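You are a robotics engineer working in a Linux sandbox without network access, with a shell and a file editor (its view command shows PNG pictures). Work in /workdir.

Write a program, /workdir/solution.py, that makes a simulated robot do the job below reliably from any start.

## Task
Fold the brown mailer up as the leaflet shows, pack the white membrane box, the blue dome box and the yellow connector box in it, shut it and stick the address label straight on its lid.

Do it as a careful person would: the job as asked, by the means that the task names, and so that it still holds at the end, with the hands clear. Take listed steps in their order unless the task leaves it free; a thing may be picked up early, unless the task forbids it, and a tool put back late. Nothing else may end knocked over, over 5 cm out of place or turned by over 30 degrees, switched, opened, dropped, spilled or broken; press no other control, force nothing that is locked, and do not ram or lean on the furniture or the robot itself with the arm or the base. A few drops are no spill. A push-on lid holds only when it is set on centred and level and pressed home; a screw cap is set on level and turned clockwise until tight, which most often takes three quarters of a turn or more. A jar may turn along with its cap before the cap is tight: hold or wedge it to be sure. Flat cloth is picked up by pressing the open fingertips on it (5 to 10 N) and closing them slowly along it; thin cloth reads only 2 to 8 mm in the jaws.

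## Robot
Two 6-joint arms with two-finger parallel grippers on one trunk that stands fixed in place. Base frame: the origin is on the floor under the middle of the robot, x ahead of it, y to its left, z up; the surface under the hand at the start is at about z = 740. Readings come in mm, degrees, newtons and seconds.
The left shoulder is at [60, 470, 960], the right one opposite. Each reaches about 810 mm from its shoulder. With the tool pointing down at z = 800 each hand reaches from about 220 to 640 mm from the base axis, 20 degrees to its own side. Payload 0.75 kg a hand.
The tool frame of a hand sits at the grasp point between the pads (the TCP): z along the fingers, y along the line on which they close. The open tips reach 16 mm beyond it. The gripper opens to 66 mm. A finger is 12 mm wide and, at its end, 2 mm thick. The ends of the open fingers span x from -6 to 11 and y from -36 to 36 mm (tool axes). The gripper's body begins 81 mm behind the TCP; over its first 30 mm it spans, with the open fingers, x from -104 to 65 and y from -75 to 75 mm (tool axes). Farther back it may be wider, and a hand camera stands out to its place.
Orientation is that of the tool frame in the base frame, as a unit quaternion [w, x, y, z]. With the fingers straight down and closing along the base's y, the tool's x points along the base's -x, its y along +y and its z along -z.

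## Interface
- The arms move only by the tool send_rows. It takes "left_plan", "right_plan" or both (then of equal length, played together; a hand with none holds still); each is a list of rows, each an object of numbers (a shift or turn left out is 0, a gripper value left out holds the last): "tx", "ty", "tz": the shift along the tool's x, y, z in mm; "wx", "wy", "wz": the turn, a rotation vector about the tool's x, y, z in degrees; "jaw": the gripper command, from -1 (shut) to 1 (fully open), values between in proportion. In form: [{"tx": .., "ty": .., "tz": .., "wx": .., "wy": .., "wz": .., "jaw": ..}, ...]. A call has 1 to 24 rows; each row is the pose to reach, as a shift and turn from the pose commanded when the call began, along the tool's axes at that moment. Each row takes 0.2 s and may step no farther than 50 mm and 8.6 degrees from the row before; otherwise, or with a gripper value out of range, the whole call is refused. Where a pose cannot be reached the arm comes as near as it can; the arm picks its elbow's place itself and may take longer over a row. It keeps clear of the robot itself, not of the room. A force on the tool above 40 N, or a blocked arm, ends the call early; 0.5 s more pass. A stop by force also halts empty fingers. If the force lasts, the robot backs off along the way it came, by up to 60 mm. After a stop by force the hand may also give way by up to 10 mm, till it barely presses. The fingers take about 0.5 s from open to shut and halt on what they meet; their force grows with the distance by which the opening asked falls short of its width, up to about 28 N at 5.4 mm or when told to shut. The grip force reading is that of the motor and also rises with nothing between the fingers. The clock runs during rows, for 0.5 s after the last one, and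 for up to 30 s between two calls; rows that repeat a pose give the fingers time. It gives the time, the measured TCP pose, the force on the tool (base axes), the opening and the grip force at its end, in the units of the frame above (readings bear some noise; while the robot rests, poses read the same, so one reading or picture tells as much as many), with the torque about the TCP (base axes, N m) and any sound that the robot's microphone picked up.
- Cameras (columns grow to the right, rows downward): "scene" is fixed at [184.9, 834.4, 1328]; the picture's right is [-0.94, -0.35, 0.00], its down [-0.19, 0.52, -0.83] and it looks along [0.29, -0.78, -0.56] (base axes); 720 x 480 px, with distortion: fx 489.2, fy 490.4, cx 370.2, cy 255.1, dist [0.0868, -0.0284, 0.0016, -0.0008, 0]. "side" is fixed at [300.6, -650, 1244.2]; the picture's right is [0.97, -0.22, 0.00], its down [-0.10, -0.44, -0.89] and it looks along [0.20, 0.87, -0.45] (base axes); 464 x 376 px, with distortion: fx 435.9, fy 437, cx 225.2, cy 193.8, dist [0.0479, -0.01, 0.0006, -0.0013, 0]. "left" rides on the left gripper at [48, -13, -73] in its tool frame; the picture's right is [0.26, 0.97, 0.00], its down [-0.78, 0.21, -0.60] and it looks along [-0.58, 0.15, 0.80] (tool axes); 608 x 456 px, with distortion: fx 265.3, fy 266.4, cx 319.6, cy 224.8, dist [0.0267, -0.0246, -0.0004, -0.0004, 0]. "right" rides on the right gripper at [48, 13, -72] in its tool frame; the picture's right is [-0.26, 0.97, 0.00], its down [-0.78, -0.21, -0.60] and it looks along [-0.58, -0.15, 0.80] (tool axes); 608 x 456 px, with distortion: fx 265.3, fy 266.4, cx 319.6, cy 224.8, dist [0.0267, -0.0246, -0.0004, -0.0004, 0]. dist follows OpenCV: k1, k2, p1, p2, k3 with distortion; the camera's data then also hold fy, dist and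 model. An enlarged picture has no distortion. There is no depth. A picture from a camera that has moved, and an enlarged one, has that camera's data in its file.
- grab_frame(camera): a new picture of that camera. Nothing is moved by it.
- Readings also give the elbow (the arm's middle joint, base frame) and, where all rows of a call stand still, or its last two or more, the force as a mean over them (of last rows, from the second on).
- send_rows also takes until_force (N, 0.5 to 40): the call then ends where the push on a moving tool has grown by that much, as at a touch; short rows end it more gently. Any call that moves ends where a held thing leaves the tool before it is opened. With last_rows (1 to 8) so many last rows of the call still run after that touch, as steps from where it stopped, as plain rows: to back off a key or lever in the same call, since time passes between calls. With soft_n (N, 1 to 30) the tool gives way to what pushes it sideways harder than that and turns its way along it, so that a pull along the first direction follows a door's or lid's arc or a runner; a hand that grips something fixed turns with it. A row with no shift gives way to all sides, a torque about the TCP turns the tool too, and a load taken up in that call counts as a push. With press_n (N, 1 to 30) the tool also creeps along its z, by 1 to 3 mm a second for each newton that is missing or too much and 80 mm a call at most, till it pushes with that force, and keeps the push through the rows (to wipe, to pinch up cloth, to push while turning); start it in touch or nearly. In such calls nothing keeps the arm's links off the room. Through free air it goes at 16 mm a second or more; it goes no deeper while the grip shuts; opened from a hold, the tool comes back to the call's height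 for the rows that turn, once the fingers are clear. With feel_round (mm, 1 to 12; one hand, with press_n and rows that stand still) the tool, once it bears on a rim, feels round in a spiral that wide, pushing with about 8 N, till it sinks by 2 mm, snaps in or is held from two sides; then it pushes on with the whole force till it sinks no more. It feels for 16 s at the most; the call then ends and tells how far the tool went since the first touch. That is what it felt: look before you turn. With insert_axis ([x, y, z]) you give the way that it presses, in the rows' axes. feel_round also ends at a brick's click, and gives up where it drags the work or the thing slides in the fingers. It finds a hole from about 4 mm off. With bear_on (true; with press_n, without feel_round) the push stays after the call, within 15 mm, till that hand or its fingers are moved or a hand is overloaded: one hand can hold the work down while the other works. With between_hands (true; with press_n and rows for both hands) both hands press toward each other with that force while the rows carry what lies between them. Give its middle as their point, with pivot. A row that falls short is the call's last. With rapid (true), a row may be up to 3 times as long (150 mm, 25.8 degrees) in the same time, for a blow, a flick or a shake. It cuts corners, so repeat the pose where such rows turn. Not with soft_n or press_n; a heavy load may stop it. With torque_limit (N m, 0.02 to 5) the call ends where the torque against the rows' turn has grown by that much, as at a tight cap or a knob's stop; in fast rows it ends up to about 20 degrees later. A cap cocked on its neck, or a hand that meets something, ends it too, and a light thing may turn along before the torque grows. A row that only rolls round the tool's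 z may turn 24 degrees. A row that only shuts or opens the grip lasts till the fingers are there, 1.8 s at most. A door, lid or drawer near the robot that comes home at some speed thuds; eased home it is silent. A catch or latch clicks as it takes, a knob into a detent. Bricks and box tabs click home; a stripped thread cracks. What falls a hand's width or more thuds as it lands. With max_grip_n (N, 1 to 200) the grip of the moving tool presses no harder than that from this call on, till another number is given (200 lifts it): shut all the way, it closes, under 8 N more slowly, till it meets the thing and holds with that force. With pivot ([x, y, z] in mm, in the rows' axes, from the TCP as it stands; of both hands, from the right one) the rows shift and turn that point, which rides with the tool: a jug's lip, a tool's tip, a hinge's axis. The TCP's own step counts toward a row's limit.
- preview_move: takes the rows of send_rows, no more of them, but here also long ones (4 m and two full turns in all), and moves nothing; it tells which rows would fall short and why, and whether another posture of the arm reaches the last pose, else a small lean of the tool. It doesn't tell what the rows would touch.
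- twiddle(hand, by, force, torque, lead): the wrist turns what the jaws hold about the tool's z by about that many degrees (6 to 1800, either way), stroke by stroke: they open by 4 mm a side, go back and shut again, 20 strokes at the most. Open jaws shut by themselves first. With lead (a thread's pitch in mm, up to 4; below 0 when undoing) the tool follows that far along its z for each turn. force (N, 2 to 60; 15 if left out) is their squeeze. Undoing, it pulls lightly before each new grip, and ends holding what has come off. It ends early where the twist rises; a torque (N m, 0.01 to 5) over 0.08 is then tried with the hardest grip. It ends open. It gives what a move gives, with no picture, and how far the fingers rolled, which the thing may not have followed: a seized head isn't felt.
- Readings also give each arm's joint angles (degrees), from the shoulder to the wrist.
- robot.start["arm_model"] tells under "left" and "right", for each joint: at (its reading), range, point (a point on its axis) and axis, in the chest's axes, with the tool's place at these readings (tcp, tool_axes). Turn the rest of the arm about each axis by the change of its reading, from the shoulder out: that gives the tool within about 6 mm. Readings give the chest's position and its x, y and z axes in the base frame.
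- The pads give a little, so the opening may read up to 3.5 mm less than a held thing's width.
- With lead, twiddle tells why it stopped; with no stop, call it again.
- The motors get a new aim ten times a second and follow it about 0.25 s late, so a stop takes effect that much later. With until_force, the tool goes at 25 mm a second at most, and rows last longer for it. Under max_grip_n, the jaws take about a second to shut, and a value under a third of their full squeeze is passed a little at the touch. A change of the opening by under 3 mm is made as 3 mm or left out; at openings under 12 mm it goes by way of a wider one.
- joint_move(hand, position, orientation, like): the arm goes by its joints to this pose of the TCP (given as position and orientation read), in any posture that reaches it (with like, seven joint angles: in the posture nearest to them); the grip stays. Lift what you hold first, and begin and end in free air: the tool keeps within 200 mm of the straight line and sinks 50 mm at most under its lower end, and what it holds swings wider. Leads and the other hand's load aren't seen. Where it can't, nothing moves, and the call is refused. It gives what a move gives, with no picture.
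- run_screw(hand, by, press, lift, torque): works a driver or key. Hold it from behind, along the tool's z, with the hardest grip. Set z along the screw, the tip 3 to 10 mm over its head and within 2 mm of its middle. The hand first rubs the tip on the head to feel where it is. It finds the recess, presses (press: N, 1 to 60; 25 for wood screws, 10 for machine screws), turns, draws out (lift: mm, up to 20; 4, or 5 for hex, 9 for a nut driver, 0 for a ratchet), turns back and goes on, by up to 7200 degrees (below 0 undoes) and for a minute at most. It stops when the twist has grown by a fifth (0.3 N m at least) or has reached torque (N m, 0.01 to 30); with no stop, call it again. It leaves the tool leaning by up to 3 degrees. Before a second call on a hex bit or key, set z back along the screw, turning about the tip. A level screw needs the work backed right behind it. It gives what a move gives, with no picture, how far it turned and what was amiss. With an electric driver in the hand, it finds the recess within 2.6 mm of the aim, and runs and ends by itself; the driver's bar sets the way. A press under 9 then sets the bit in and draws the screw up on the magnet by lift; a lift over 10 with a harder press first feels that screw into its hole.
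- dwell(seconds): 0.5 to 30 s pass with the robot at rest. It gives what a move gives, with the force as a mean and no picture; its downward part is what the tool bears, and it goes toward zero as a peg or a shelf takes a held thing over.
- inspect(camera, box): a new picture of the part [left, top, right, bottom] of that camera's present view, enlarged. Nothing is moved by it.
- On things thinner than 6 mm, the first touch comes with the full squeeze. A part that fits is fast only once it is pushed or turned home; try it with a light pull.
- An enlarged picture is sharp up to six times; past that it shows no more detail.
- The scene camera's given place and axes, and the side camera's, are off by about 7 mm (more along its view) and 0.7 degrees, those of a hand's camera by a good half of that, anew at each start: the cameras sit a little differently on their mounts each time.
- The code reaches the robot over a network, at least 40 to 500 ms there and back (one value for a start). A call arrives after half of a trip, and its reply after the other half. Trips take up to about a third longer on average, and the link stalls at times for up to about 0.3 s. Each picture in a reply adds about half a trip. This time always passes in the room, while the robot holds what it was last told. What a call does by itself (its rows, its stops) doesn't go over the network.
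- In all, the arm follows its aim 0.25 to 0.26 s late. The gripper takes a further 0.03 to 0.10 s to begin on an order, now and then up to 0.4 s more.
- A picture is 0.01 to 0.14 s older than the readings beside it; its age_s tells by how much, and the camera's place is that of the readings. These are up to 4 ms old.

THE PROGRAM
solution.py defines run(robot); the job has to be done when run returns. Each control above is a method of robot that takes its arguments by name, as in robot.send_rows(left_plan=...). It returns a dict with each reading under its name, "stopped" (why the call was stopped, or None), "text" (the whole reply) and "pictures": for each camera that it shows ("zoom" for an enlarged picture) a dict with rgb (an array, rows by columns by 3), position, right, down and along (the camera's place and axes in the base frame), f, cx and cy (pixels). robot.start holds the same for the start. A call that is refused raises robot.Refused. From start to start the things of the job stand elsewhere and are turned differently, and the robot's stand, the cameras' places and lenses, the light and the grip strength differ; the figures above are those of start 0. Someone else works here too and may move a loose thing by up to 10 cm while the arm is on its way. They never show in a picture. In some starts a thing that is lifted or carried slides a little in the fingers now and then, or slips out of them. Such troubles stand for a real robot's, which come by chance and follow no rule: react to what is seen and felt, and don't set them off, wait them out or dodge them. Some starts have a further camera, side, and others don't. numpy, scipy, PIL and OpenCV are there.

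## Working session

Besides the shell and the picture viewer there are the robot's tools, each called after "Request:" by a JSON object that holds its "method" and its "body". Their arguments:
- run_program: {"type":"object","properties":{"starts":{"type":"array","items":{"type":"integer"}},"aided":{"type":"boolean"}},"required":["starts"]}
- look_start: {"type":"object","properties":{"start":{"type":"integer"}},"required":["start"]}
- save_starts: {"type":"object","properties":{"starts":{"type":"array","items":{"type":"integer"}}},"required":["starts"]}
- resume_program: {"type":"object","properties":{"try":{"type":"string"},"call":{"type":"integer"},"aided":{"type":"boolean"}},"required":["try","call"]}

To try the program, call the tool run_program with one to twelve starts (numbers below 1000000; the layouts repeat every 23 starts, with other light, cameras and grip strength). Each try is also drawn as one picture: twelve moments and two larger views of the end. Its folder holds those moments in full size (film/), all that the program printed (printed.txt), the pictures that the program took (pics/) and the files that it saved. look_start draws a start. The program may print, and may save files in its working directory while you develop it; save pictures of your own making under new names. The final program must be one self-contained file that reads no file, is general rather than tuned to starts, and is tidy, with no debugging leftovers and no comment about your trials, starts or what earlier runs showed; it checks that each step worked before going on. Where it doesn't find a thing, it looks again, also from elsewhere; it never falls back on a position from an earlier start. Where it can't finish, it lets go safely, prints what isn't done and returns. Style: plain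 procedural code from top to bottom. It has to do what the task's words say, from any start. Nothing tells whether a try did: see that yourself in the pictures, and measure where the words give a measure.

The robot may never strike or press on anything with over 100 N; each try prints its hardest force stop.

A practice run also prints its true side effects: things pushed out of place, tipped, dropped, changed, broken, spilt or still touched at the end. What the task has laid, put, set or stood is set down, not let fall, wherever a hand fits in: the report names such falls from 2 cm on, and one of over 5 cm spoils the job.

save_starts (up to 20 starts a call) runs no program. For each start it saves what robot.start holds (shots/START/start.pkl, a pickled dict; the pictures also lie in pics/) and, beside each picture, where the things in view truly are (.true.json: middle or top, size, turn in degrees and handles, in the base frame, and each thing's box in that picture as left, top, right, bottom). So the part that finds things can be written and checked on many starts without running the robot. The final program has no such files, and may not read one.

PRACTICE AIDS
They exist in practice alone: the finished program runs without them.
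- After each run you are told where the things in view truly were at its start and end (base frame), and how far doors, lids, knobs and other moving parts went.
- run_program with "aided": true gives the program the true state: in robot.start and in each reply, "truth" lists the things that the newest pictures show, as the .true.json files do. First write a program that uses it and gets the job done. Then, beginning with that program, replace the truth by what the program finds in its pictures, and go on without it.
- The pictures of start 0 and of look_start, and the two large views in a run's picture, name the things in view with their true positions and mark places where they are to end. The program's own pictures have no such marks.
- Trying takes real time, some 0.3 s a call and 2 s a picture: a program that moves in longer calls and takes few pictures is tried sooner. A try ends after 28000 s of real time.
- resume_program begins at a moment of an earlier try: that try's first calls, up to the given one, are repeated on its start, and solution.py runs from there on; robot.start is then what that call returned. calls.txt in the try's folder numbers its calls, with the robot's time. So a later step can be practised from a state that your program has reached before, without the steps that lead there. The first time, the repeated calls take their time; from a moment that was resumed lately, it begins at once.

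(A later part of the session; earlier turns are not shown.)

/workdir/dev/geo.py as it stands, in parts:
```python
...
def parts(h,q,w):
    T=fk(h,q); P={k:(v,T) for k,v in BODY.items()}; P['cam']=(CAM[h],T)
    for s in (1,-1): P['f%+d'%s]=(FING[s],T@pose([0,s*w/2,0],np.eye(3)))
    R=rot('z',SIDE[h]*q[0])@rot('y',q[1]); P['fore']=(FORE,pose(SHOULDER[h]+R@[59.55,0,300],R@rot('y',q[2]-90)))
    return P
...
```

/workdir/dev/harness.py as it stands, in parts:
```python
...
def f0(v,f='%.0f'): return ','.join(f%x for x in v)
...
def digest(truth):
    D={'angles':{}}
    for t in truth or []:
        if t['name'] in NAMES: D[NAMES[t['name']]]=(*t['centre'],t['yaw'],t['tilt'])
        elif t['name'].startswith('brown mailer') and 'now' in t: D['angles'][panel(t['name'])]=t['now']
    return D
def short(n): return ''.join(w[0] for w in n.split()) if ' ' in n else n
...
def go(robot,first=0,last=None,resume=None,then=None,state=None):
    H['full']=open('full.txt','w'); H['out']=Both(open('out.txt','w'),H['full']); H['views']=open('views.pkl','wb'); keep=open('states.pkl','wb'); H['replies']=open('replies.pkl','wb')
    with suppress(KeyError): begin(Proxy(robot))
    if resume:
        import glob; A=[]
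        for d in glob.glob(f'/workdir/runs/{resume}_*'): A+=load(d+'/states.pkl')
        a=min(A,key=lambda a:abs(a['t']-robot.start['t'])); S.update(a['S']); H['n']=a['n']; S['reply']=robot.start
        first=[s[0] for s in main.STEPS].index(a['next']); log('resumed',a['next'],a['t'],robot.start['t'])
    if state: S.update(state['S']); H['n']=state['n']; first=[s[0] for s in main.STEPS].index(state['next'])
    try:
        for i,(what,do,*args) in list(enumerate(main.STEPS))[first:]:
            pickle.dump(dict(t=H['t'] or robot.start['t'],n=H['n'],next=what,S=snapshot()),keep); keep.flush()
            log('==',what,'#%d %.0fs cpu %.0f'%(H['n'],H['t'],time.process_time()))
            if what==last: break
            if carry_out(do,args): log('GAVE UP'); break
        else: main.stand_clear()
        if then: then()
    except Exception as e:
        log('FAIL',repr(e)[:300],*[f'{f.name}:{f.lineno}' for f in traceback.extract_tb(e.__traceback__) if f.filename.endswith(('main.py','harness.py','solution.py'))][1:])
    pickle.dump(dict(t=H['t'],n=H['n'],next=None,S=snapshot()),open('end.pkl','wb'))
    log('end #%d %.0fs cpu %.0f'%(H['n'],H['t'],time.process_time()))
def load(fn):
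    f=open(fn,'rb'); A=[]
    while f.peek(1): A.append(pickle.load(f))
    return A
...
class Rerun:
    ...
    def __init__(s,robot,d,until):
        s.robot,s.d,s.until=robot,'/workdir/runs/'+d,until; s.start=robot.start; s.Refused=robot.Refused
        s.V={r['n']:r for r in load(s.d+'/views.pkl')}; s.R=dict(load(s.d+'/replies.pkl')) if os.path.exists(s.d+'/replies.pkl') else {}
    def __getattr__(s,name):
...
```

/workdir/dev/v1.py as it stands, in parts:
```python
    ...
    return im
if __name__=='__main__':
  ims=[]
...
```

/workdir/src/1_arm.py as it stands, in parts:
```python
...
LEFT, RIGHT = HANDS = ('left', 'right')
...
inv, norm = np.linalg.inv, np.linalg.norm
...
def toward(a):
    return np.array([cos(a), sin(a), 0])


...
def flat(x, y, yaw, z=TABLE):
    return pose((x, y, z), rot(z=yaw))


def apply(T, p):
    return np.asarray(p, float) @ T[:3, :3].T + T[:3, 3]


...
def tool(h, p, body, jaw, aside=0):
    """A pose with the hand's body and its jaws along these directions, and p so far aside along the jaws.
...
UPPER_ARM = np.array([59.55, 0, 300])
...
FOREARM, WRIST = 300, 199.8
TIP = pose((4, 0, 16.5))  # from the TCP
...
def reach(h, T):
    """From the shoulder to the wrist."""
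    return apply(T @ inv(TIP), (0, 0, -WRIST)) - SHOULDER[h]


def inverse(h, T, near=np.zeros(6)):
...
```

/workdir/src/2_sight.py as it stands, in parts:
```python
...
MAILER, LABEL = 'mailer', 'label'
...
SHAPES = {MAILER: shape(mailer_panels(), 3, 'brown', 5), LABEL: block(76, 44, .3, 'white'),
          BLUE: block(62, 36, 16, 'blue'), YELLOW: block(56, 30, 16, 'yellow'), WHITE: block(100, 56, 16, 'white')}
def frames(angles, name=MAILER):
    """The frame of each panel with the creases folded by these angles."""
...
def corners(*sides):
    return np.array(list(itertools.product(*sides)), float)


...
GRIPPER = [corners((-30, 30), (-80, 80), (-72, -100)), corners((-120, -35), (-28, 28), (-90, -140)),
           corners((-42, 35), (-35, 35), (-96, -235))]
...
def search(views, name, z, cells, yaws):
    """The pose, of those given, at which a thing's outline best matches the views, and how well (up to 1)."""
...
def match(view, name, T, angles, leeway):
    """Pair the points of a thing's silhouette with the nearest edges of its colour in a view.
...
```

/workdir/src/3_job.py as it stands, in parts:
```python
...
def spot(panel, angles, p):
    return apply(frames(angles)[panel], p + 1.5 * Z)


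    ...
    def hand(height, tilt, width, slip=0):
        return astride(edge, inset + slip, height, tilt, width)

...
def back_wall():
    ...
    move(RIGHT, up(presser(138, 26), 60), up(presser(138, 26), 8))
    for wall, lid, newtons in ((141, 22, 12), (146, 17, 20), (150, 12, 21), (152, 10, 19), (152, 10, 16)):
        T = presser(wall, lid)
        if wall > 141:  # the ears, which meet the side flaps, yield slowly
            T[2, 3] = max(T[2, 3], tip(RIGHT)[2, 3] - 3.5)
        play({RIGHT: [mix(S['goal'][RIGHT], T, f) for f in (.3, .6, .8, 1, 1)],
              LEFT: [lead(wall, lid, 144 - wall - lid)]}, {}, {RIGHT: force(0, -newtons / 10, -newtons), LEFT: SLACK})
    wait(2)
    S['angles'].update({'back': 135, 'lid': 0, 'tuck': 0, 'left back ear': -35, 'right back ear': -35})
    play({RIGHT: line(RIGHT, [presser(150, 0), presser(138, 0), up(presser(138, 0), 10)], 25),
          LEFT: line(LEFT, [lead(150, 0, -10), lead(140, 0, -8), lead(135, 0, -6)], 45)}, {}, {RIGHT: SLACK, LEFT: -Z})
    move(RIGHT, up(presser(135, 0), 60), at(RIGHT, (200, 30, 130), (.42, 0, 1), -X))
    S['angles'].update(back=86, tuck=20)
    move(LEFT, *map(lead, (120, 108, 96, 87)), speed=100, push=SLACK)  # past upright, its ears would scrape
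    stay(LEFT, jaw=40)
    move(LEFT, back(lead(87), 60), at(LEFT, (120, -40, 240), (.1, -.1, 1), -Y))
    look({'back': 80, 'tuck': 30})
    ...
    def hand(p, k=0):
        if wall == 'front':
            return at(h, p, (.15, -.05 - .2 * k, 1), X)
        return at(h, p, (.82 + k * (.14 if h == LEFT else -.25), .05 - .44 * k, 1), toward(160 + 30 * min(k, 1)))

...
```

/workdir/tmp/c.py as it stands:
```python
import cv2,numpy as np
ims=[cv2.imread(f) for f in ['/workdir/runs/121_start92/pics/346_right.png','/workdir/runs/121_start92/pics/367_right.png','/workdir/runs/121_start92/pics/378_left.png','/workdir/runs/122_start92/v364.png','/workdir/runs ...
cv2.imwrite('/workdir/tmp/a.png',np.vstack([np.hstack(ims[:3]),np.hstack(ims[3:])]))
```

```bash
cd /workdir; cat > tmp/m.py <<'E'
import glob,re,collections,numpy as np
runs=[d for p in('112','120','122') for d in sorted(glob.glob(f'/workdir/runs/{p}_*'))]
big=collections.defaultdict(list); cnt=collections.defaultdict(list); tilt=collections.defaultdict(list); stops=collections.defaultdict(list)
for d in runs:
    s=d.split('start')[1]; step=None; n0=0
    for l in open(d+'/full.txt'):
        if l.startswith('=='):
            n=int(re.search(r'#(\d+)',l)[1])
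            if step: cnt[step].append(n-n0)
            step=l[3:l.index('#')].strip(); n0=n; continue
        if step and step.startswith('pack') and '/120_' in d: continue
        m=re.match(r'#(\d+) \d+ (\w+):(\d+)',l)
        if not m: continue
        for e in re.findall(r' e(-?\d+),(-?\d+),(-?\d+)',l):
            e=np.array(e,float)
            if np.linalg.norm(e)>11: big[step,m[2]].append(f'{s}#{m[1]}:{np.linalg.norm(e):.0f}')
        t=re.search(r' \d+,-?\d+,(7\d\d),-?\d+,(\d+)',l)
        if t and int(t[2])>5: tilt[step,m[2]].append(f'{s}#{m[1]}:{t[2]}')
        if 'force' in l: stops[step,m[2]].append(s)
for k,v in cnt.items(): print(k,sorted(v))
for name,D in(('ERR',big),('TILT',tilt),('STOP',stops)):
    for k,v in D.items(): print(name,k,len(v),*v[:9])
E
python3 tmp/m.py; grep -h TROUBLE runs/11[12]_*/out.txt runs/120_*/out.txt | cut -d' ' -f3- | cut -c1-80 | sort | uniq -c | sort -rn | head -20
```

```text
find the things [44, 44, 44, 44, 44, 44, 44, 44, 44, 44, 44, 44, 44, 44, 44, 44, 44, 44, 44, 44, 44, 44, 44, 44, 44, 44]
make room [18, 18, 19, 19, 28, 28, 28, 28, 28, 28, 36, 36, 36, 36, 36, 36, 36, 36, 36, 36, 36, 36, 36, 37, 44, 45]
lay the blank ready [50, 50, 50, 50, 50, 59, 59, 59, 59, 59, 59, 59, 59, 59, 59, 59, 72, 72, 72, 74, 87, 97, 121, 121, 123, 142]
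raise its edges [64, 64, 64, 64, 64, 64, 64, 66, 66, 66, 67, 76, 76, 76, 76, 76, 78, 78, 79, 80, 90, 91, 91, 91, 103, 131]
fold the back wall up [40, 40, 40, 40, 40, 41, 41, 41, 41, 41, 64, 76, 76, 77, 77, 77, 77, 86, 86, 86, 87, 88, 89, 89, 89, 106]
fold the front wall up and the right ears in [34, 34, 34, 34, 34, 34, 34, 34, 34, 34, 34, 34, 34, 34, 34, 34, 34, 34, 34, 34, 34, 34, 34, 34, 54, 102]
crease the right side [16, 16, 16, 16, 16, 16, 16, 16, 16, 16, 16, 16, 16, 16, 16, 16, 16, 16, 16, 16, 16, 16, 16, 16, 16, 16]
fold the left ears in [35, 35, 35, 35, 35, 35, 35, 35, 35, 35, 35, 35, 35, 35, 35, 35, 35, 35, 35, 35, 35, 35, 35, 35, 35]
crease the left side [16, 16, 16, 16, 16, 16, 16, 16, 16, 16, 16, 16, 16, 16, 16, 16, 16, 16, 16, 16, 16, 16, 16, 16, 16]
lock the left side [28, 28, 28, 28, 28, 28, 29, 29, 29, 29, 29, 29, 29, 29, 29, 29, 29, 29, 29, 29, 29, 30, 30, 30, 30]
lock the right side [30, 30, 30, 31, 31, 32, 32, 32, 32, 32, 32, 33, 33, 33, 33, 33, 33, 33, 33, 33, 33, 33, 33, 33, 33]
fold the right wing [27, 27, 27, 27, 27, 27, 27, 27, 28, 28, 28, 28, 28, 28, 28, 28, 28, 28, 28, 28, 28, 28, 28, 28, 28]
fold the left wing [33, 33, 33, 33, 33, 33, 33, 33, 34, 34, 34, 34, 34, 34, 34, 34, 34, 34, 34, 34, 34, 34, 34, 34, 34]
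fold the tuck flap [21, 21, 21, 21, 21, 21, 21, 21, 21, 21, 21, 21, 21, 21, 21, 21, 21, 21, 21, 21, 21, 21, 21, 21, 21]
pack the white box [15, 15, 15, 15, 15, 15, 16, 16, 16, 16, 35, 35, 35, 35, 40, 40, 52, 54, 55, 63, 64, 71, 76]
pack the blue box [15, 15, 15, 15, 15, 15, 15, 15, 15, 15, 16, 16, 16, 16, 16, 16, 16, 16, 33, 35, 38, 52]
pack the yellow box [15, 15, 15, 15, 15, 15, 15, 16, 16, 16, 16, 16, 16, 16, 35, 42, 43, 52, 62]
shut the lid [35, 35, 35, 35, 35, 35, 35, 35, 35, 35, 35, 35, 36, 37, 37]
lay the label on the lid [28, 28, 28, 29, 29, 30, 30, 30, 30, 30, 30, 30, 30, 30, 32]
ERR ('make room', 'stay') 2 46#67:13 46#68:12
ERR ('raise its edges', 'prise') 21 46#150:11 46#213:13 46#214:11 51#164:11 60#150:11 64#178:13 64#208:12 65#170:12 65#200:12
ERR ('raise its edges', 'slide') 3 46#190:53 46#191:14 46#201:11
ERR ('fold the front wall up and the right ears in', 'fold_ear') 12 46#368:57 60#292:59 60#294:27 60#302:57 2013#300:55 72#295:55 92#280:60 92#282:29 92#290:60
ERR ('crease the right side', 'crease_side') 1 46#393:11
ERR ('lock the right side', 'lock_side') 10 46#498:24 46#499:11 60#442:18 60#443:33 60#444:35 60#445:38 60#446:38 68#475:11 2013#430:23
ERR ('lay the blank ready', 'prise') 18 51#93:15 51#105:13 51#127:14 52#163:13 52#196:14 62#105:12 62#154:12 64#118:15 66#150:14
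ERR ('lay the blank ready', 'seize') 22 51#116:15 51#117:14 52#174:15 52#175:13 52#184:15 52#185:14 62#165:15 66#161:15 66#162:12
ERR ('lock the left side', 'lock_side') 3 52#445:12 52#446:13 52#447:13
ERR ('fold the back wall up', 'seize') 4 53#235:12 58#237:12 69#222:11 92#208:12
ERR ('fold the back wall up', 'prise') 1 58#247:12
ERR ('pack the white box', 'shove') 5 58#569:12 65#579:12 65#599:12 66#559:11 68#596:12
ERR ('shut the lid', 'shut') 8 58#632:12 58#680:12 65#660:13 65#683:12 65#706:13 66#660:29 66#661:29 66#662:29
ERR ('shut the lid', 'stay') 7 58#633:12 62#594:13 62#603:13 62#604:15 65#661:12 65#684:12 65#707:12
ERR ('pack the yellow box', 'pick') 3 60#597:20 60#598:45 68#742:11
ERR ('fold the tuck flap', 'stay') 1 62#535:18
ERR ('fold the tuck flap', 'rise') 1 62#536:29
ERR ('fold the tuck flap', 'fold_tuck') 1 62#537:21
ERR ('shut the lid', 'bring') 1 62#593:12
ERR ('shut the lid', 'rise') 2 62#605:18 62#629:14
ERR ('shut the lid', 'tuck_in') 3 62#606:16 66#658:14 66#659:13
ERR ('shut the lid', 'stand_clear') 2 62#627:14 62#628:13
ERR ('raise its edges', 'seize') 3 65#212:18 2020#220:14 2020#222:12
ERR ('pack the yellow box', 'shove') 1 66#629:14
ERR ('fold the back wall up', 'slide') 1 68#261:42
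ERR ('lay the blank ready', 'lay_ready') 1 2021#163:12
ERR ('pack the yellow box', 'carry_in') 1 82#544:224
TILT ('fold the front wall up and the right ears in', 'fold_ear') 3 60#294:18 92#282:16 92#302:16
TILT ('raise its edges', 'prise') 1 69#162:12
TILT ('raise its edges', 'lift_off') 1 69#163:6
STOP ('raise its edges', 'prise') 14 46 46 58 60 64 64 65 65 2013
STOP ('raise its edges', 'slide') 1 46
STOP ('pack the yellow box', 'pick') 2 60 68
STOP ('raise its edges', 'seize') 2 65 2020
STOP ('shut the lid', 'shut') 3 66 66 66
STOP ('lay the blank ready', 'seize') 2 67 67
STOP ('lock the left side', 'lock_side') 2 67 2013
STOP ('fold the back wall up', 'slide') 1 68
STOP ('lock the right side', 'lock_side') 1 2016
      7 the lid springs open shut:1559 check_lid:1544
      5 the yellow box does not get into the mailer pack:1524
      4 the tuck flap has missed the front wall shut:1553
      3 the yellow box cannot be picked up pack:1491 carry_in:1457 pick:897
      3 stopped in row 1 (right hand): the force on the tool passed its limit  pack:1519
      2 the mailer is nowhere to be seen look_afresh:757
      2 the blue box does not stay in its place pack:1491 carry_in:1457 pick:883 approac
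      1 the mailer is not where it should be pack:1521 look:744
      1 the blue box does not get into the mailer pack:1498
      1 stopped in row 2 (left hand): the force on the tool passed its limit a pack:1491
      1 stopped in row 1 (left hand): the force on the tool passed its limit a shut:1554
```

```bash
cd /workdir; f(){ awk -F'[# ]' -v a=$2 -v b=$3 '$2>=a && $2<=b' runs/$1/full.txt | sed 's/carry_out:[0-9]*>//; s/>send:[0-9]*//' | cut -c1-150; echo; }; f 112_start60 436 452; f 112_start46 493 502; f 120_start2013 426 434; f 120_start2014 1 0;  awk '/== lock the right side/,/== fold the right wing/' runs/120_start2014/full.txt | sed 's/carry_out:[0-9]*>//; s/>send:[0-9]*//' | cut -c1-150 | sed -n 13,24p; f 122_start82 540 556
```

```text
#436 572 stay:777 l-92,-22,33 e-2,-2,-3 w8/32 F-1,-0,12 367,106,741,-89,0
#437 573 lock_side:1292 r177,-2,124 e-1,-2,0 w10/0 
#439 lock_side:1293 LOOK 0.98/199 was 3.0,-3.9,-0.4 is 1.2,-0.9,-1.2 lfe=90+7 li=100-10 lt=81+14 ri=18-5 rt=35+6 rw=36-36
#440 576 lock_side:1294 r143,-2,53 e0,-2,-0 w10/0  ro=42
#441 577 lock_side:1297 r129,8,46 e4,8,4 w49/0 F-3,-8,11 369,108,741,-89,0 lfe=90 rfe=87 ri=-9 ro=64 rt=68
#442 579 lock_side:1297 r106,14,47 e11,14,0 w49/0 F-4,-16,6 373,111,741,-86,0 rbe=99 rfe=98 ri=-45 ro=91 rt=47
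#443 581 lock_side:1297 r96,26,49 e19,27,3 w40/0 F-0,-15,6 380,117,741,-83,0 rbe=109 rfe=108 rt=54
#444 582 lock_side:1297 r93,25,51 e14,30,11 w34/0 F-1,-14,12 381,117,741,-83,0 rbe=106 rfe=105 rt=57
#445 583 lock_side:1297 r90,25,54 e7,33,18 w26/0 F3,-7,12 380,117,741,-83,0 rbe=98 rfe=96 ri=-40 rt=61
#446 584 lock_side:1297 r90,23,55 e3,31,21 w19/1 F5,-6,13 379,116,741,-84,0 rbe=95 rfe=89 ri=-38 ro=88 rt=66
#447 586 lock_side:1298 r76,-7,25 e-5,1,6 w27/2 F-2,-6,3 373,113,741,-88,0 rbe=90 ri=48 ro=90 rt=98
#448 587 lock_side:1299 r87,-11,26 e-3,-3,-0 w9/7 F4,9,-1 371,111,741,-89,0 ri=110 rt=70
#449 588 stay:777 r87,-12,28 e-3,-4,2 w8/21 371,110,742,-89,1
#450 590 lock_side:1301 r87,-12,24 e-3,-4,2 w9/22 F-3,-3,27 370,110,741,-89,0 ri=98 rt=83 heard: click
#451 591 lock_side:1302 r87,-11,20 e-3,-3,2 w9/23 F1,4,31  ri=86 rt=94
#452 592 lock_side:1303 r87,-11,20 e0,0,-0 w9/21 

#493 699 stay:777 l-92,-21,36 e-2,-1,-0 w9/26 F-1,2,16 358,103,742,-90,0
#494 700 lock_side:1292 r177,-1,122 e-1,-1,-2 w10/0 
#496 lock_side:1293 LOOK 0.92/109 was 0.3,0.1,-0.1 is 0.6,0.6,-0.7 lfe=89+5 li=99-9 lt=81+15 ri=19-8 rt=28+8 rw=14-14
#497 703 lock_side:1294 r143,-1,53 e-0,-1,-0 w10/0  ri=25 rt=32
#498 704 lock_side:1297 r142,17,43 e17,17,0 w48/0 F-1,-15,9 366,111,741,-86,0 ri=1 rt=70
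#499 706 lock_side:1297 r99,10,50 e4,10,3 w50/0 367,114,741,-87,0 rbe=87 rfe=88 ri=25 ro=76 rt=57
#500 708 lock_side:1297 r76,-1,47 e-1,1,1 w41/1 366,113,741,-87,0 ri=46 ro=80
#501 710 lock_side:1297 r78,-2,43 e-2,2,2 w35/0  ri=50 rt=63
#502 711 lock_side:1297 r80,-4,41 e-3,4,6 w27/1  ri=58 ro=82 rt=70

#426 557 lock_side:1305 r180,-1,125 e2,-1,2 w10/0 
#428 lock_side:1306 LOOK 0.91/116 was 2.8,-1.8,-0.5 is 1.8,-1.2,-1.5 lbe=89+9 li=98-8 lt=83+12 rw=12-12
#429 560 lock_side:1307 r144,-1,52 e1,-1,-1 w10/0  ri=21
#430 561 lock_side:1311 r141,16,42 e16,16,-1 w49/0 F-1,-12,6 369,110,741,-87,0 rbe=81 ri=16 ro=34 rt=67
#431 563 lock_side:1311 r94,1,48 e-1,1,1 w50/0 366,108,741,-89,0 rbe=88 rfe=88 ri=42 ro=74 rt=54
#432 565 lock_side:1311 r76,-0,47 e-1,1,1 w41/0  ri=45 ro=81
#433 566 lock_side:1311 r79,-2,43 e-0,3,2 w34/0  ri=50 rt=63
#434 567 lock_side:1311 r81,-3,40 e-2,5,5 w26/0  ri=58 rt=70


#408 597 lock_side:1305 r177,-3,122 e-1,-3,-1 w10/0 
#410 lock_side:1306 LOOK 0.99/133 was -0.3,-0.3,0.4 is -0.3,-0.2,0.2 lbe=89+12 lfe=89+8 li=95-5 lt=86+9 ri=20-5 rt=35+5
#411 600 lock_side:1307 r142,-1,53 e-1,-1,-1 w10/0 361,107,742,-90,0
#412 601 lock_side:1311 r123,-1,44 e-2,-1,1 w50/0 361,107,741,-89,0 ri=40 ro=66 rt=58
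#413 603 lock_side:1311 r94,1,49 e-1,1,2 w50/0  ri=42 ro=77 rt=52
#414 605 lock_side:1311 r76,0,47 e-1,2,1 w40/1 361,107,742,-89,0 ri=45 ro=87 rt=50
#415 606 lock_side:1311 r78,-1,43 e-2,3,3 w35/0 361,107,741,-89,0 ri=49 rt=59
#416 607 lock_side:1311 r81,-4,40 e-2,4,4 w26/1 361,107,741,-90,0 ri=58 ro=89 rt=68
#417 609 lock_side:1311 r85,-5,38 e-2,3,4 w19/1 361,107,741,-89,0 rbe=92 rfe=91 ri=67 ro=87 rt=78
#418 610 lock_side:1312 r79,-6,22 e-2,2,3 w27/1  ro=89 rt=80
#419 613 lock_side:1313 r88,-9,23 e-2,-1,-3 w9/3 360,107,742,-90,1 rbe=90 rfe=90 ri=110 rt=70 STOP r5 held
#420 614 lock_side:1313 l-90,-21,35 e-0,-1,-1 w8/28 F2,-1,11 r89,-11,23 e-1,-3,-3 w9/2 359,106,742,-90,0
#540 892 pick:899 l-374,132,31 e-1,1,-0 w48/0 
#541 894 pick:900 l-374,131,5 e-2,-0,-1 w48/0 
#542 896 stay:785 l-372,131,5 e0,-1,-1 w29/12 
#543 897 rise:789 l-372,131,33 e0,-1,-1 w30/0 
#544 899 carry_in:1477 l-366,129,36 e-176,139,-0 w18/0  STOP l1 held
#545 901 carry_in:1477 l-189,-10,36 e1,-0,-0 w18/0 r204,-38,149 e-1,0,-1 w66/0 
#547 carry_in:1478 LOOK 0.97/108 was -0.7,-0.6,-0.6 is -1.0,0.8,-0.8 lbe=89+10 lt=85+12 rfe=89-7 rt=80+13
#548 904 pack:1520>anchor:181 l-187,-11,36 e1,-0,0 w18/0 
#549 906 pack:1520 l-80,-20,122 e0,-0,2 w66/0 
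#551 pack:1521 LOOK 0.99/251 was -1.0,0.8,-0.8 is -0.8,-0.5,-0.7 lbe=89+10 lt=85+13
#551 pack:1523 yellow box LOST 0.27 0.00/0 452,140,-4 -31.9,-346.4,40.2
#552 909 survey:625 l-269,52,309 e0,0,-1 w66/0 
#553 910 survey:625>anchor:181 r203,-38,150 e-2,1,-0 w66/0 
#554 913 survey:625 r421,39,310 e-0,0,-0 w66/0 
```

```bash
cd /workdir; ls -t dev | head -40 | tr '\n' ' '; echo; ls -t tmp/*.py | head -30 | tr '\n' ' '; echo; grep -n "^def tool" -A12 src/1_arm.py; grep -n "^TIP\|^WRIST\|^SHOULDER\|^STIFF\|^FRICTION" src/1_arm.py
```

```text
main121.py drops.py labeltest.py offline.py tints.py pics.py main114.py unused.py bigerr.py dry4.py dry2.py dry3.py cmdest.py shorts.py tucks.py slips.py labels.py main111.py __pycache__ batch.py harness.py nips.py stands.py py prises.py crease.py locks.py o.sh show.py s.sh calres.py ed.py v1.py make.sh steps_098.py steps.py geo.py o2.py dry.py lab.py 
tmp/m.py tmp/c.py tmp/e.py tmp/w.py tmp/v.py tmp/t3.py tmp/t2.py tmp/t.py tmp/e2.py tmp/e1.py tmp/q.py tmp/sol_variant.py tmp/lab.py tmp/an6.py tmp/an5.py tmp/an4.py tmp/an3.py tmp/an2.py tmp/an1.py 
89:def tool(h, p, body, jaw, aside=0):
90-    """A pose with the hand's body and its jaws along these directions, and p so far aside along the jaws.
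91-
92-    All is written for the right hand and is mirrored in x for the left one.
93-    """
94-    z = -unit(body)
95-    y = unit(jaw - z * (z @ jaw))
96-    T = pose(p - aside * y, np.c_[np.cross(y, z), y, z])
97-    return T if h == RIGHT else np.diag([-1, 1, 1, 1]) @ T @ np.diag([1, -1, 1, 1])
98-
99-
100-# ---------------------------------------------------------------- the arms
101-
102:SHOULDER = {LEFT: np.array([60., 470, 960]), RIGHT: np.array([60., -470, 960])}
106:TIP = pose((4, 0, 16.5))  # from the TCP
107:FRICTION = np.array([.12, .75, .52, .25, .3, .15])  # by which the joints trail
108:STIFFNESS = np.array([62, 231, 244, 89, 124, 20])  # N m per radian
```

```bash
cd /workdir; head -c 2500 dev/geo.py; echo; echo ....; head -c 3000 dev/dry4.py; cat > tmp/g.py <<'E'
from harness import *
from scipy.spatial import ConvexHull
def gap(points,hull):
    E=ConvexHull(hull).equations; return (points@E[:,:3].T+E[:,3]).max(1).min()
fing=np.r_[corners((-2,11),(-3,3),(16,)),corners((-20,29),(-28,28),(-45,-72))]
rail=corners((-28,28),(-75,75),(-78,-100)); cam=corners((20,72),(-28,28),(-66,-100)); mot=GRIPPER[1]
def table(h,hand,name):
    print(name,h)
    for angle in (-43,-20,0,20,30,40,50,60,70,80,100,120,168):
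        s=1; p=spot('right back ear',{'back':86,'right back ear':angle},(122,70,-7)); p+=np.interp(angle,(-40,20),(1,0))*np.array((3,13,0))
        T=hand(h,p,angle); C=T@inv(TIP); M=SHAPES[MAILER]; names=list(M['panels']); F=frames({'back':85,h+' inner':47}); o=[]
        for pn in ('wing','inner'):
            P=apply(inv(C)@F[h+' '+pn],M['rim'][M['part']==names.index(h+' '+pn)]+(0,0,1.5)); o.append(f0([gap(P,x) for x in (fing,rail,cam,mot)]))
        W=(flat(364,132,-90) if h==RIGHT else flat(380,40,-79))@T
        low=min(apply(C,x)[:,2].min() for x in (rail,cam,mot))
        print(angle,f0(p),'wing',o[0],'inner',o[1],'low %.0f'%low,'reach %.0f'%norm(reach(h,W)),'q',f0(inverse(h,W)))
def now(h,p,angle):
    k=np.interp(angle,(0,80,110,168),(0,1,1,1.3))
    return tool(h,p,(.82+k*(.14 if h==LEFT else -.25),.05-.44*k,1),toward(160+30*min(k,1)))
if __name__=='__main__':
    table(RIGHT,now,'now'); table(LEFT,now,'now'); print(norm(UPPER_ARM)+FOREARM)
E
dev/py /workdir/tmp/g.py
```

```text
"offline clearance model"
from kin import *
from scipy.spatial import ConvexHull
import itertools
def box(x,y,z): return np.array(list(itertools.product(x,y,z)),float)
def hull(V,step=8):
    H=ConvexHull(V); pts=[]
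    for s in H.simplices:
        a,b,c=V[s]; n=int(max(np.linalg.norm(a-b),np.linalg.norm(a-c),np.linalg.norm(b-c))/step)+1
        pts+=[a+(b-a)*i/n+(c-a)*j/n for i in range(n+1) for j in range(n+1-i)]
    pts=np.array(pts); _,i=np.unique(np.round(pts/step*1.3),axis=0,return_index=True)
    return dict(V=V,eq=np.unique(H.equations.round(5),axis=0),pts=np.r_[V,pts[i]],tri=H.simplices)
FING={s:hull(np.r_[box((-1,9),(0,2*s),(16.5,)),box((-20,29),(3*s,27*s),(-50,)),box((-18,18),(5*s,27*s),(-72,))],5) for s in (1,-1)}
BODY={'rail':hull(np.r_[box((-25,20),(-75,75),(-72,-96)),box((35,),(-20,20),(-92,-96))]),'motor':hull(box((-38,18),(-17,17),(-96,-132))),
 'd405':hull(np.r_[box((-105,),(-23,23),(-95,)),box((-114,),(-23,23),(-117,)),box((-70,),(-23,23),(-135,)),box((-40,),(-15,15),(-112,-132))]),'wrist':hull(box((-32,28),(-30,30),(-132,-222)),12)}
CAM={h:hull(box((47,67),(s*3,s*23),(-72,-94))) for h,s in SIDE.items()}
FORE=hull(box((0,320),(-32,32),(-22,22)),20)
def parts(h,q,w):
    T=fk(h,q); P={k:(v,T) for k,v in BODY.items()}; P['cam']=(CAM[h],T)
    for s in (1,-1): P['f%+d'%s]=(FING[s],T@pose([0,s*w/2,0],np.eye(3)))
    R=rot('z',SIDE[h]*q[0])@rot('y',q[1]); P['fore']=(FORE,pose(SHOULDER[h]+R@[59.55,0,300],R@rot('y',q[2]-90)))
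    return P
def d1(a,b):
    D=np.linalg.inv(b[1])@a[1]; p=a[0]['pts']@D[:3,:3].T+D[:3,3]; e=b[0]['eq']
    return (p@e[:,:3].T+e[:,3]).max(1).min()
def gap(A,B):
    best=(1e9,'','')
    for n,a in A.items():
        ca=a[1][:3,:3]@a[0]['V'].mean(0)+a[1][:3,3]; ra=np.linalg.norm(a[0]['V']-a[0]['V'].mean(0),axis=1).max()
        for m,b in B.items():
            cb=b[1][:3,:3]@b[0]['V'].mean(0)+b[1][:3,3]; rb=np.linalg.norm(b[0]['V']-b[0]['V'].mean(0),axis=1).max()
            if np.linalg.norm(ca-cb)-ra-rb>min(best[0],60): continue
            d=d1(a,b) if rb>300 else min(d1(a,b),d1(b,a))
            if d<best[0]: best=(d,n,m)
    return best
PLAT={'platform':(hull(box((-300,170),(-600,600),(795,833)),400),np.eye(4))}
TABLE={'table':(hull(box((200,900),(-600,600),(700,740)),400),np.eye(4))}
def report(qs,ws,extra={}):
    P={h:parts(h,qs[h],ws[h]) for h in qs}; out=[]
    if len(P)==2: out.append(('hands',*gap(P['left'],P['right'])))
    for h in P:
        out.append((h,*gap(P[h],PLAT))); out.append((h,*gap({k:v for k,
....
"dry run of main.py on a perfect robot: clearances and limits only.  usage: dry2.py starts first last"
import sys,os,pickle,re,traceback
sys.path[:0]=['/workdir/dev','/workdir']; os.chdir('/workdir/tmp')
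import geo,truths,main,stands
from main import *
SEEN={}
class Fake:
    Refused=OSError
    def __init__(self,s):
        self.s=s; self.start=pickle.load(open(f'/workdir/shots/{s}/start.pkl','rb')); self.on=False
        self.q={h:np.delete(self.start[h+'_joint angles'],2) for h in HANDS}; self.c={h:links(h,self.q[h])[2] for h in HANDS}; self.w={h:66 for h in HANDS}; self.t=0
    def rep(self):
        r={'t':self.t,'stopped':None,'text':''}
        for h in HANDS:
            T=links(h,self.q[h])[2]; r[h+'_joint angles']=list(np.insert(self.q[h],2,0)); r[h+'_position']=T[:3,3]; r[h+'_orientation']=geo.quat(T[:3,:3]); r[h+'_gripper_width']=max(self.w[h],2.5); r[h+'_contact_force']=[0,0,0]; r[h+'_grip_force']=20
        return r
    def check(self,W):
        ln=tuple(f'{f.name}:{f.lineno}' for f in traceback.extract_stack() if 'main.py' in f.filename and f.name not in('play','step','move','swing','stay','rise'))[-2:]
        bad=[f'{w[0]} {w[2]}-{w[3]} {w[1]:.0f}' for w in W.values() if w[1]<(14 if w[2]=="joint" else 22 if w[3]=="platform" else 22)]
        key=lambda b:(ln,re.sub(r'\[.*','',b) if 'joint' in b else b.rsplit(' ',1)[0]); val=lambda b:float(b.split()[-1])
        bad=[b for b in bad if val(b)<SEEN.get(key(b),99)-5]; SEEN.update({key(b):val(b) for b in bad})
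        if bad: print(self.s,'>'.join(ln),*[re.sub(r'\.? +',' ',b) for b in bad],sep=' | ')
    def joint_move(self,hand,position,orientation,**k):
        self.c[hand]=geo.read({'h_position':position,'h_orientation':orientation},'h'); self.q[hand]=inverse(hand,self.c[hand]@TIP,self.q[hand]); self.t+=1; return self.rep()
    def send_rows(self,**k):
        Hs=[h for h in HANDS if h+'_plan' in k]; c0=dict(self.c); W={}; n=len(k[Hs[0]+'_plan'])
        for i in range(n):
            for h in Hs:
                r=k[h+'_plan'][i]; self.c[h]=c0[h]@pose([r['tx'],r['ty'],r['tz']],rot(r['wx'],r['wy'],r['wz']))
                q=inverse(h,self.c[h]@TIP,self.q[h]); q=q+sag(h,q)-give(h,q,S['push'][h]); self.q[h]=np.clip(self.q[h],q-FRICTION,q+FRICTION)
                if 'jaw' in r: self.w[h]=33*(r['jaw']+1)
            if self.on and (n-1-i)%2==0:
              for j,w in enumerate(geo.report(self.q,self.w,{**geo.card(S[MAILER],S['angles']),**self.extra})):
                if j not in W or w[1]<W[j][1]: W[j]=w
        self.check(W); self.t+=.2*n+.8; return self.rep()
    def dwell(self,seconds): self.t+=seconds; return {**self.rep(),'heard':'click'}
def locate(name,views,z,near=None):
    fr=sys._getframe(1)
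    if fr.f_code.co_name=='pack': l=fr.f_locals; S[name]=S[MAILER]@pose((l['x']-30*(l['_']==0),l['y'],0))
    elif near is not None: S[name]=near
    return True
main.locate=locate; main.look=lambda *a,**k:None; main.snap=lambda h:None; main.holds=lambda n:True
_prise=main.prise
denow right
-43 112,90,21 wing 24,28,5,88 inner 35,40,33,63 low 43 reach 538 q 41,55,66,47,43,36
-20 120,76,22 wing 16,22,14,78 inner 27,45,35,59 low 43 reach 523 q 41,52,72,50,41,32
0 123,61,22 wing 13,20,20,65 inner 19,48,36,61 low 44 reach 509 q 42,50,77,52,39,30
20 122,46,23 wing 19,18,23,36 inner 16,45,33,61 low 50 reach 490 q 45,46,83,51,30,20
30 121,40,24 wing 17,18,32,31 inner 18,43,31,60 low 55 reach 483 q 47,45,86,48,26,17
40 119,35,24 wing 12,18,42,30 inner 19,41,28,58 low 55 reach 478 q 49,44,87,44,23,15
50 116,30,24 wing 18,18,51,30 inner 19,39,26,57 low 57 reach 474 q 51,43,88,37,19,17
60 112,26,25 wing 26,25,58,30 inner 19,36,23,57 low 59 reach 473 q 53,42,89,27,17,22
70 107,22,25 wing 31,31,61,30 inner 20,34,21,57 low 56 reach 473 q 55,42,89,13,15,32
80 102,20,25 wing 34,33,63,31 inner 22,33,18,57 low 53 reach 475 q 57,43,88,-3,15,45
100 91,17,25 wing 33,32,63,27 inner 30,29,23,55 low 53 reach 483 q 58,44,85,-5,16,47
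120 80,19,25 wing 29,29,59,22 inner 38,27,28,56 low 53 reach 494 q 59,46,82,-11,18,53
168 60,36,24 wing 10,17,45,12 inner 48,20,33,71 low 48 reach 521 q 61,51,72,-25,25,66
now left
-43 112,90,21 wing 24,28,5,88 inner 35,40,33,63 low 43 reach 409 q 24,36,106,69,35,2
-20 120,76,22 wing 16,22,14,78 inner 27,45,35,59 low 43 reach 393 q 24,35,110,72,35,-1
0 123,61,22 wing 13,20,20,65 inner 19,48,36,61 low 44 reach 379 q 25,33,114,76,34,-4
20 122,46,23 wing 23,22,26,39 inner 13,43,31,59 low 43 reach 351 q 28,30,120,92,28,-30
30 121,40,24 wing 23,23,31,38 inner 13,40,28,57 low 44 reach 340 q 29,29,123,101,27,-45
40 119,35,24 wing 20,25,42,37 inner 12,37,24,55 low 42 reach 331 q 31,29,125,111,26,-60
50 116,30,24 wing 19,26,52,38 inner 9,34,20,53 low 40 reach 323 q 33,28,127,121,25,-75
60 112,26,25 wing 28,28,58,38 inner 8,30,16,51 low 38 reach 317 q 35,28,128,131,25,-90
70 107,22,25 wing 33,34,62,38 inner 10,27,12,49 low 38 reach 313 q 37,28,129,141,25,-104
80 102,20,25 wing 36,37,66,38 inner 10,23,7,48 low 35 reach 311 q 39,28,129,150,26,-117
100 91,17,25 wing 34,34,64,32 inner 17,18,6,43 low 35 reach 318 q 41,29,128,152,24,-117
120 80,19,25 wing 30,30,60,25 inner 23,11,11,44 low 33 reach 326 q 42,30,126,155,24,-120
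168 60,36,24 wing 10,16,44,10 inner 30,2,15,54 low 26 reach 346 q 44,33,122,165,23,-131
605.8532368636958
```

```bash
cd /workdir; cat > tmp/g2.py <<'E'
from harness import *
import geo
def near(d,n,A):
    d='/workdir/runs/'+d; R=dict(load(d+'/replies.pkl')); st=[a for a in load(d+'/states.pkl') if a['n']<=n][-1]['S']; r=R[n]; D=digest(r['truth']); m=D[MAILER]
    T=st['bias']@flat(m[0],m[1],m[3]); q=np.delete(r['right_joint angles'],2)+st['offset'][RIGHT]; P=geo.parts(RIGHT,q,0); A={**A,**D['angles']}
    M=SHAPES[MAILER]; names=list(M['panels']); F=frames(A); rim=M['rim'][M['part']==names.index('right wing')]+(0,0,1.5); o=[]
    for k,(hl,C) in P.items():
        p=apply(inv(C)@T@F['right wing'],rim); g=(p@hl['eq'][:,:3].T+hl['eq'][:,3]).max(1); i=g.argmin()
        if g[i]<22: o.append(f'{k} {g[i]:.0f} at {f0(rim[i,:2])} tool {f0(p[i])}')
    print(d[-4:],n,{short(k):v for k,v in D['angles'].items() if k in('back','lid','right wing','right back ear')},*o,sep=' | ')
for n in (278,279,280,289,290,299,300,347): near('122_start92',n,{'back':90})
for n in (299,300): near('120_start2013',n,{'back':90})
for n in (294,295): near('120_start72',n,{'back':90})
for n in (291,292): near('112_start60',n,{'back':90})
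E
dev/py /workdir/tmp/g2.py; ls runs/122_start92/film runs/112_start60/film runs/120_start2013/film runs/120_start72/film runs/112_start46/film | tr '\n' ' '; grep -h "^#\(292\|302\) " runs/112_start60/full.txt | cut -c1-30;  grep -h "^#300 " runs/120_start2013/full.txt | cut -c1-30; grep -h "^#295 " runs/120_start72/full.txt | cut -c1-30; grep -h "^#368 " runs/112_start46/full.txt | cut -c1-30
```

```text
rt92 | 278 | {'rbe': -31.9, 'rw': 0.4} | cam 7 at 121,167 tool 65,28,-65
rt92 | 279 | {'rbe': 34.4, 'rw': 0.4} | rail 7 at 119,170 tool -28,52,-65 | f+1 10 at 121,142 tool -22,35,-44
rt92 | 280 | {'rbe': 36.2, 'rw': 10.2} | f+1 17 at 111,124 tool -28,30,-17
rt92 | 289 | {'rbe': 42.6, 'rw': 1.3} | rail 7 at 119,170 tool -32,50,-66 | f+1 7 at 121,142 tool -26,33,-44
rt92 | 290 | {'rbe': 41.0, 'rw': 9.6} | f+1 16 at 108,119 tool -26,30,-13
rt92 | 299 | {'rbe': 43.2, 'rw': 0.1} | rail 8 at 121,167 tool -33,41,-67 | f+1 8 at 121,142 tool -27,28,-46
rt92 | 300 | {'rbe': 31.4, 'rw': 2.2} | rail 19 at 121,162 tool -44,30,-54 | f+1 12 at 111,124 tool -24,28,-20
rt92 | 347 | {'rbe': 51.3, 'rw': -0.6} | rail 12 at 121,162 tool -37,37,-60 | f+1 13 at 121,142 tool -32,27,-44
2013 | 299 | {'rbe': 40.1, 'rw': 0.4} | rail 5 at 119,170 tool -29,55,-67 | f+1 11 at 121,142 tool -25,37,-45
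2013 | 300 | {'rbe': 48.4, 'rw': 16.2} | f+1 17 at 108,119 tool -27,28,-13
rt72 | 294 | {'rbe': 42.6, 'rw': 0.5} | rail 6 at 119,170 tool -28,54,-66 | f+1 10 at 121,142 tool -24,36,-44
rt72 | 295 | {'rbe': 45.8, 'rw': 15.1} | f+1 17 at 108,119 tool -27,29,-13
rt60 | 291 | {'rbe': 36.1, 'rw': 0.6} | rail 5 at 119,170 tool -26,52,-67 | f+1 9 at 121,142 tool -21,34,-45
rt60 | 292 | {'rbe': 37.5, 'rw': 9.8} | rail 22 at 121,162 tool -47,29,-53 | f+1 15 at 108,119 tool -25,29,-13
runs/112_start46/film: 00_0s.png 01_35s.png 02_71s.png 03_126s.png 04_180s.png 05_254s.png 06_351s.png 07_484s.png 08_629s.png 09_776s.png 10_909s.png 11_1009s.png  runs/112_start60/film: 00_0s.png 01_36s.png 02_75s.png 03_113s.png 04_163s.png 05_231s.png 06_287s.png 07_397s.png 08_548s.png 09_674s.png 10_790s.png 11_910s.png  runs/120_start2013/film: 00_0s.png 01_35s.png 02_72s.png 03_106s.png 04_151s.png 05_213s.png 06_298s.png 07_407s.png 08_556s.png 09_651s.png 10_760s.png 11_891s.png  runs/120_start72/film: 00_0s.png 01_34s.png 02_78s.png 03_116s.png 04_168s.png 05_261s.png 06_373s.png 07_569s.png 08_667s.png 09_782s.png 10_966s.png 11_1106s.png  runs/122_start92/film: 00_0s.png 01_24s.png 02_59s.png 03_81s.png 04_104s.png 05_133s.png 06_181s.png 07_233s.png 08_288s.png 09_355s.png 10_466s.png 11_575s.png #292 366 fold_ear:1212>send:22
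#302 380 fold_ear:1212>send:22
#300 384 fold_ear:1224>send:23
#295 481 fold_ear:1224>send:23
#368 511 fold_ear:1212>send:22
```

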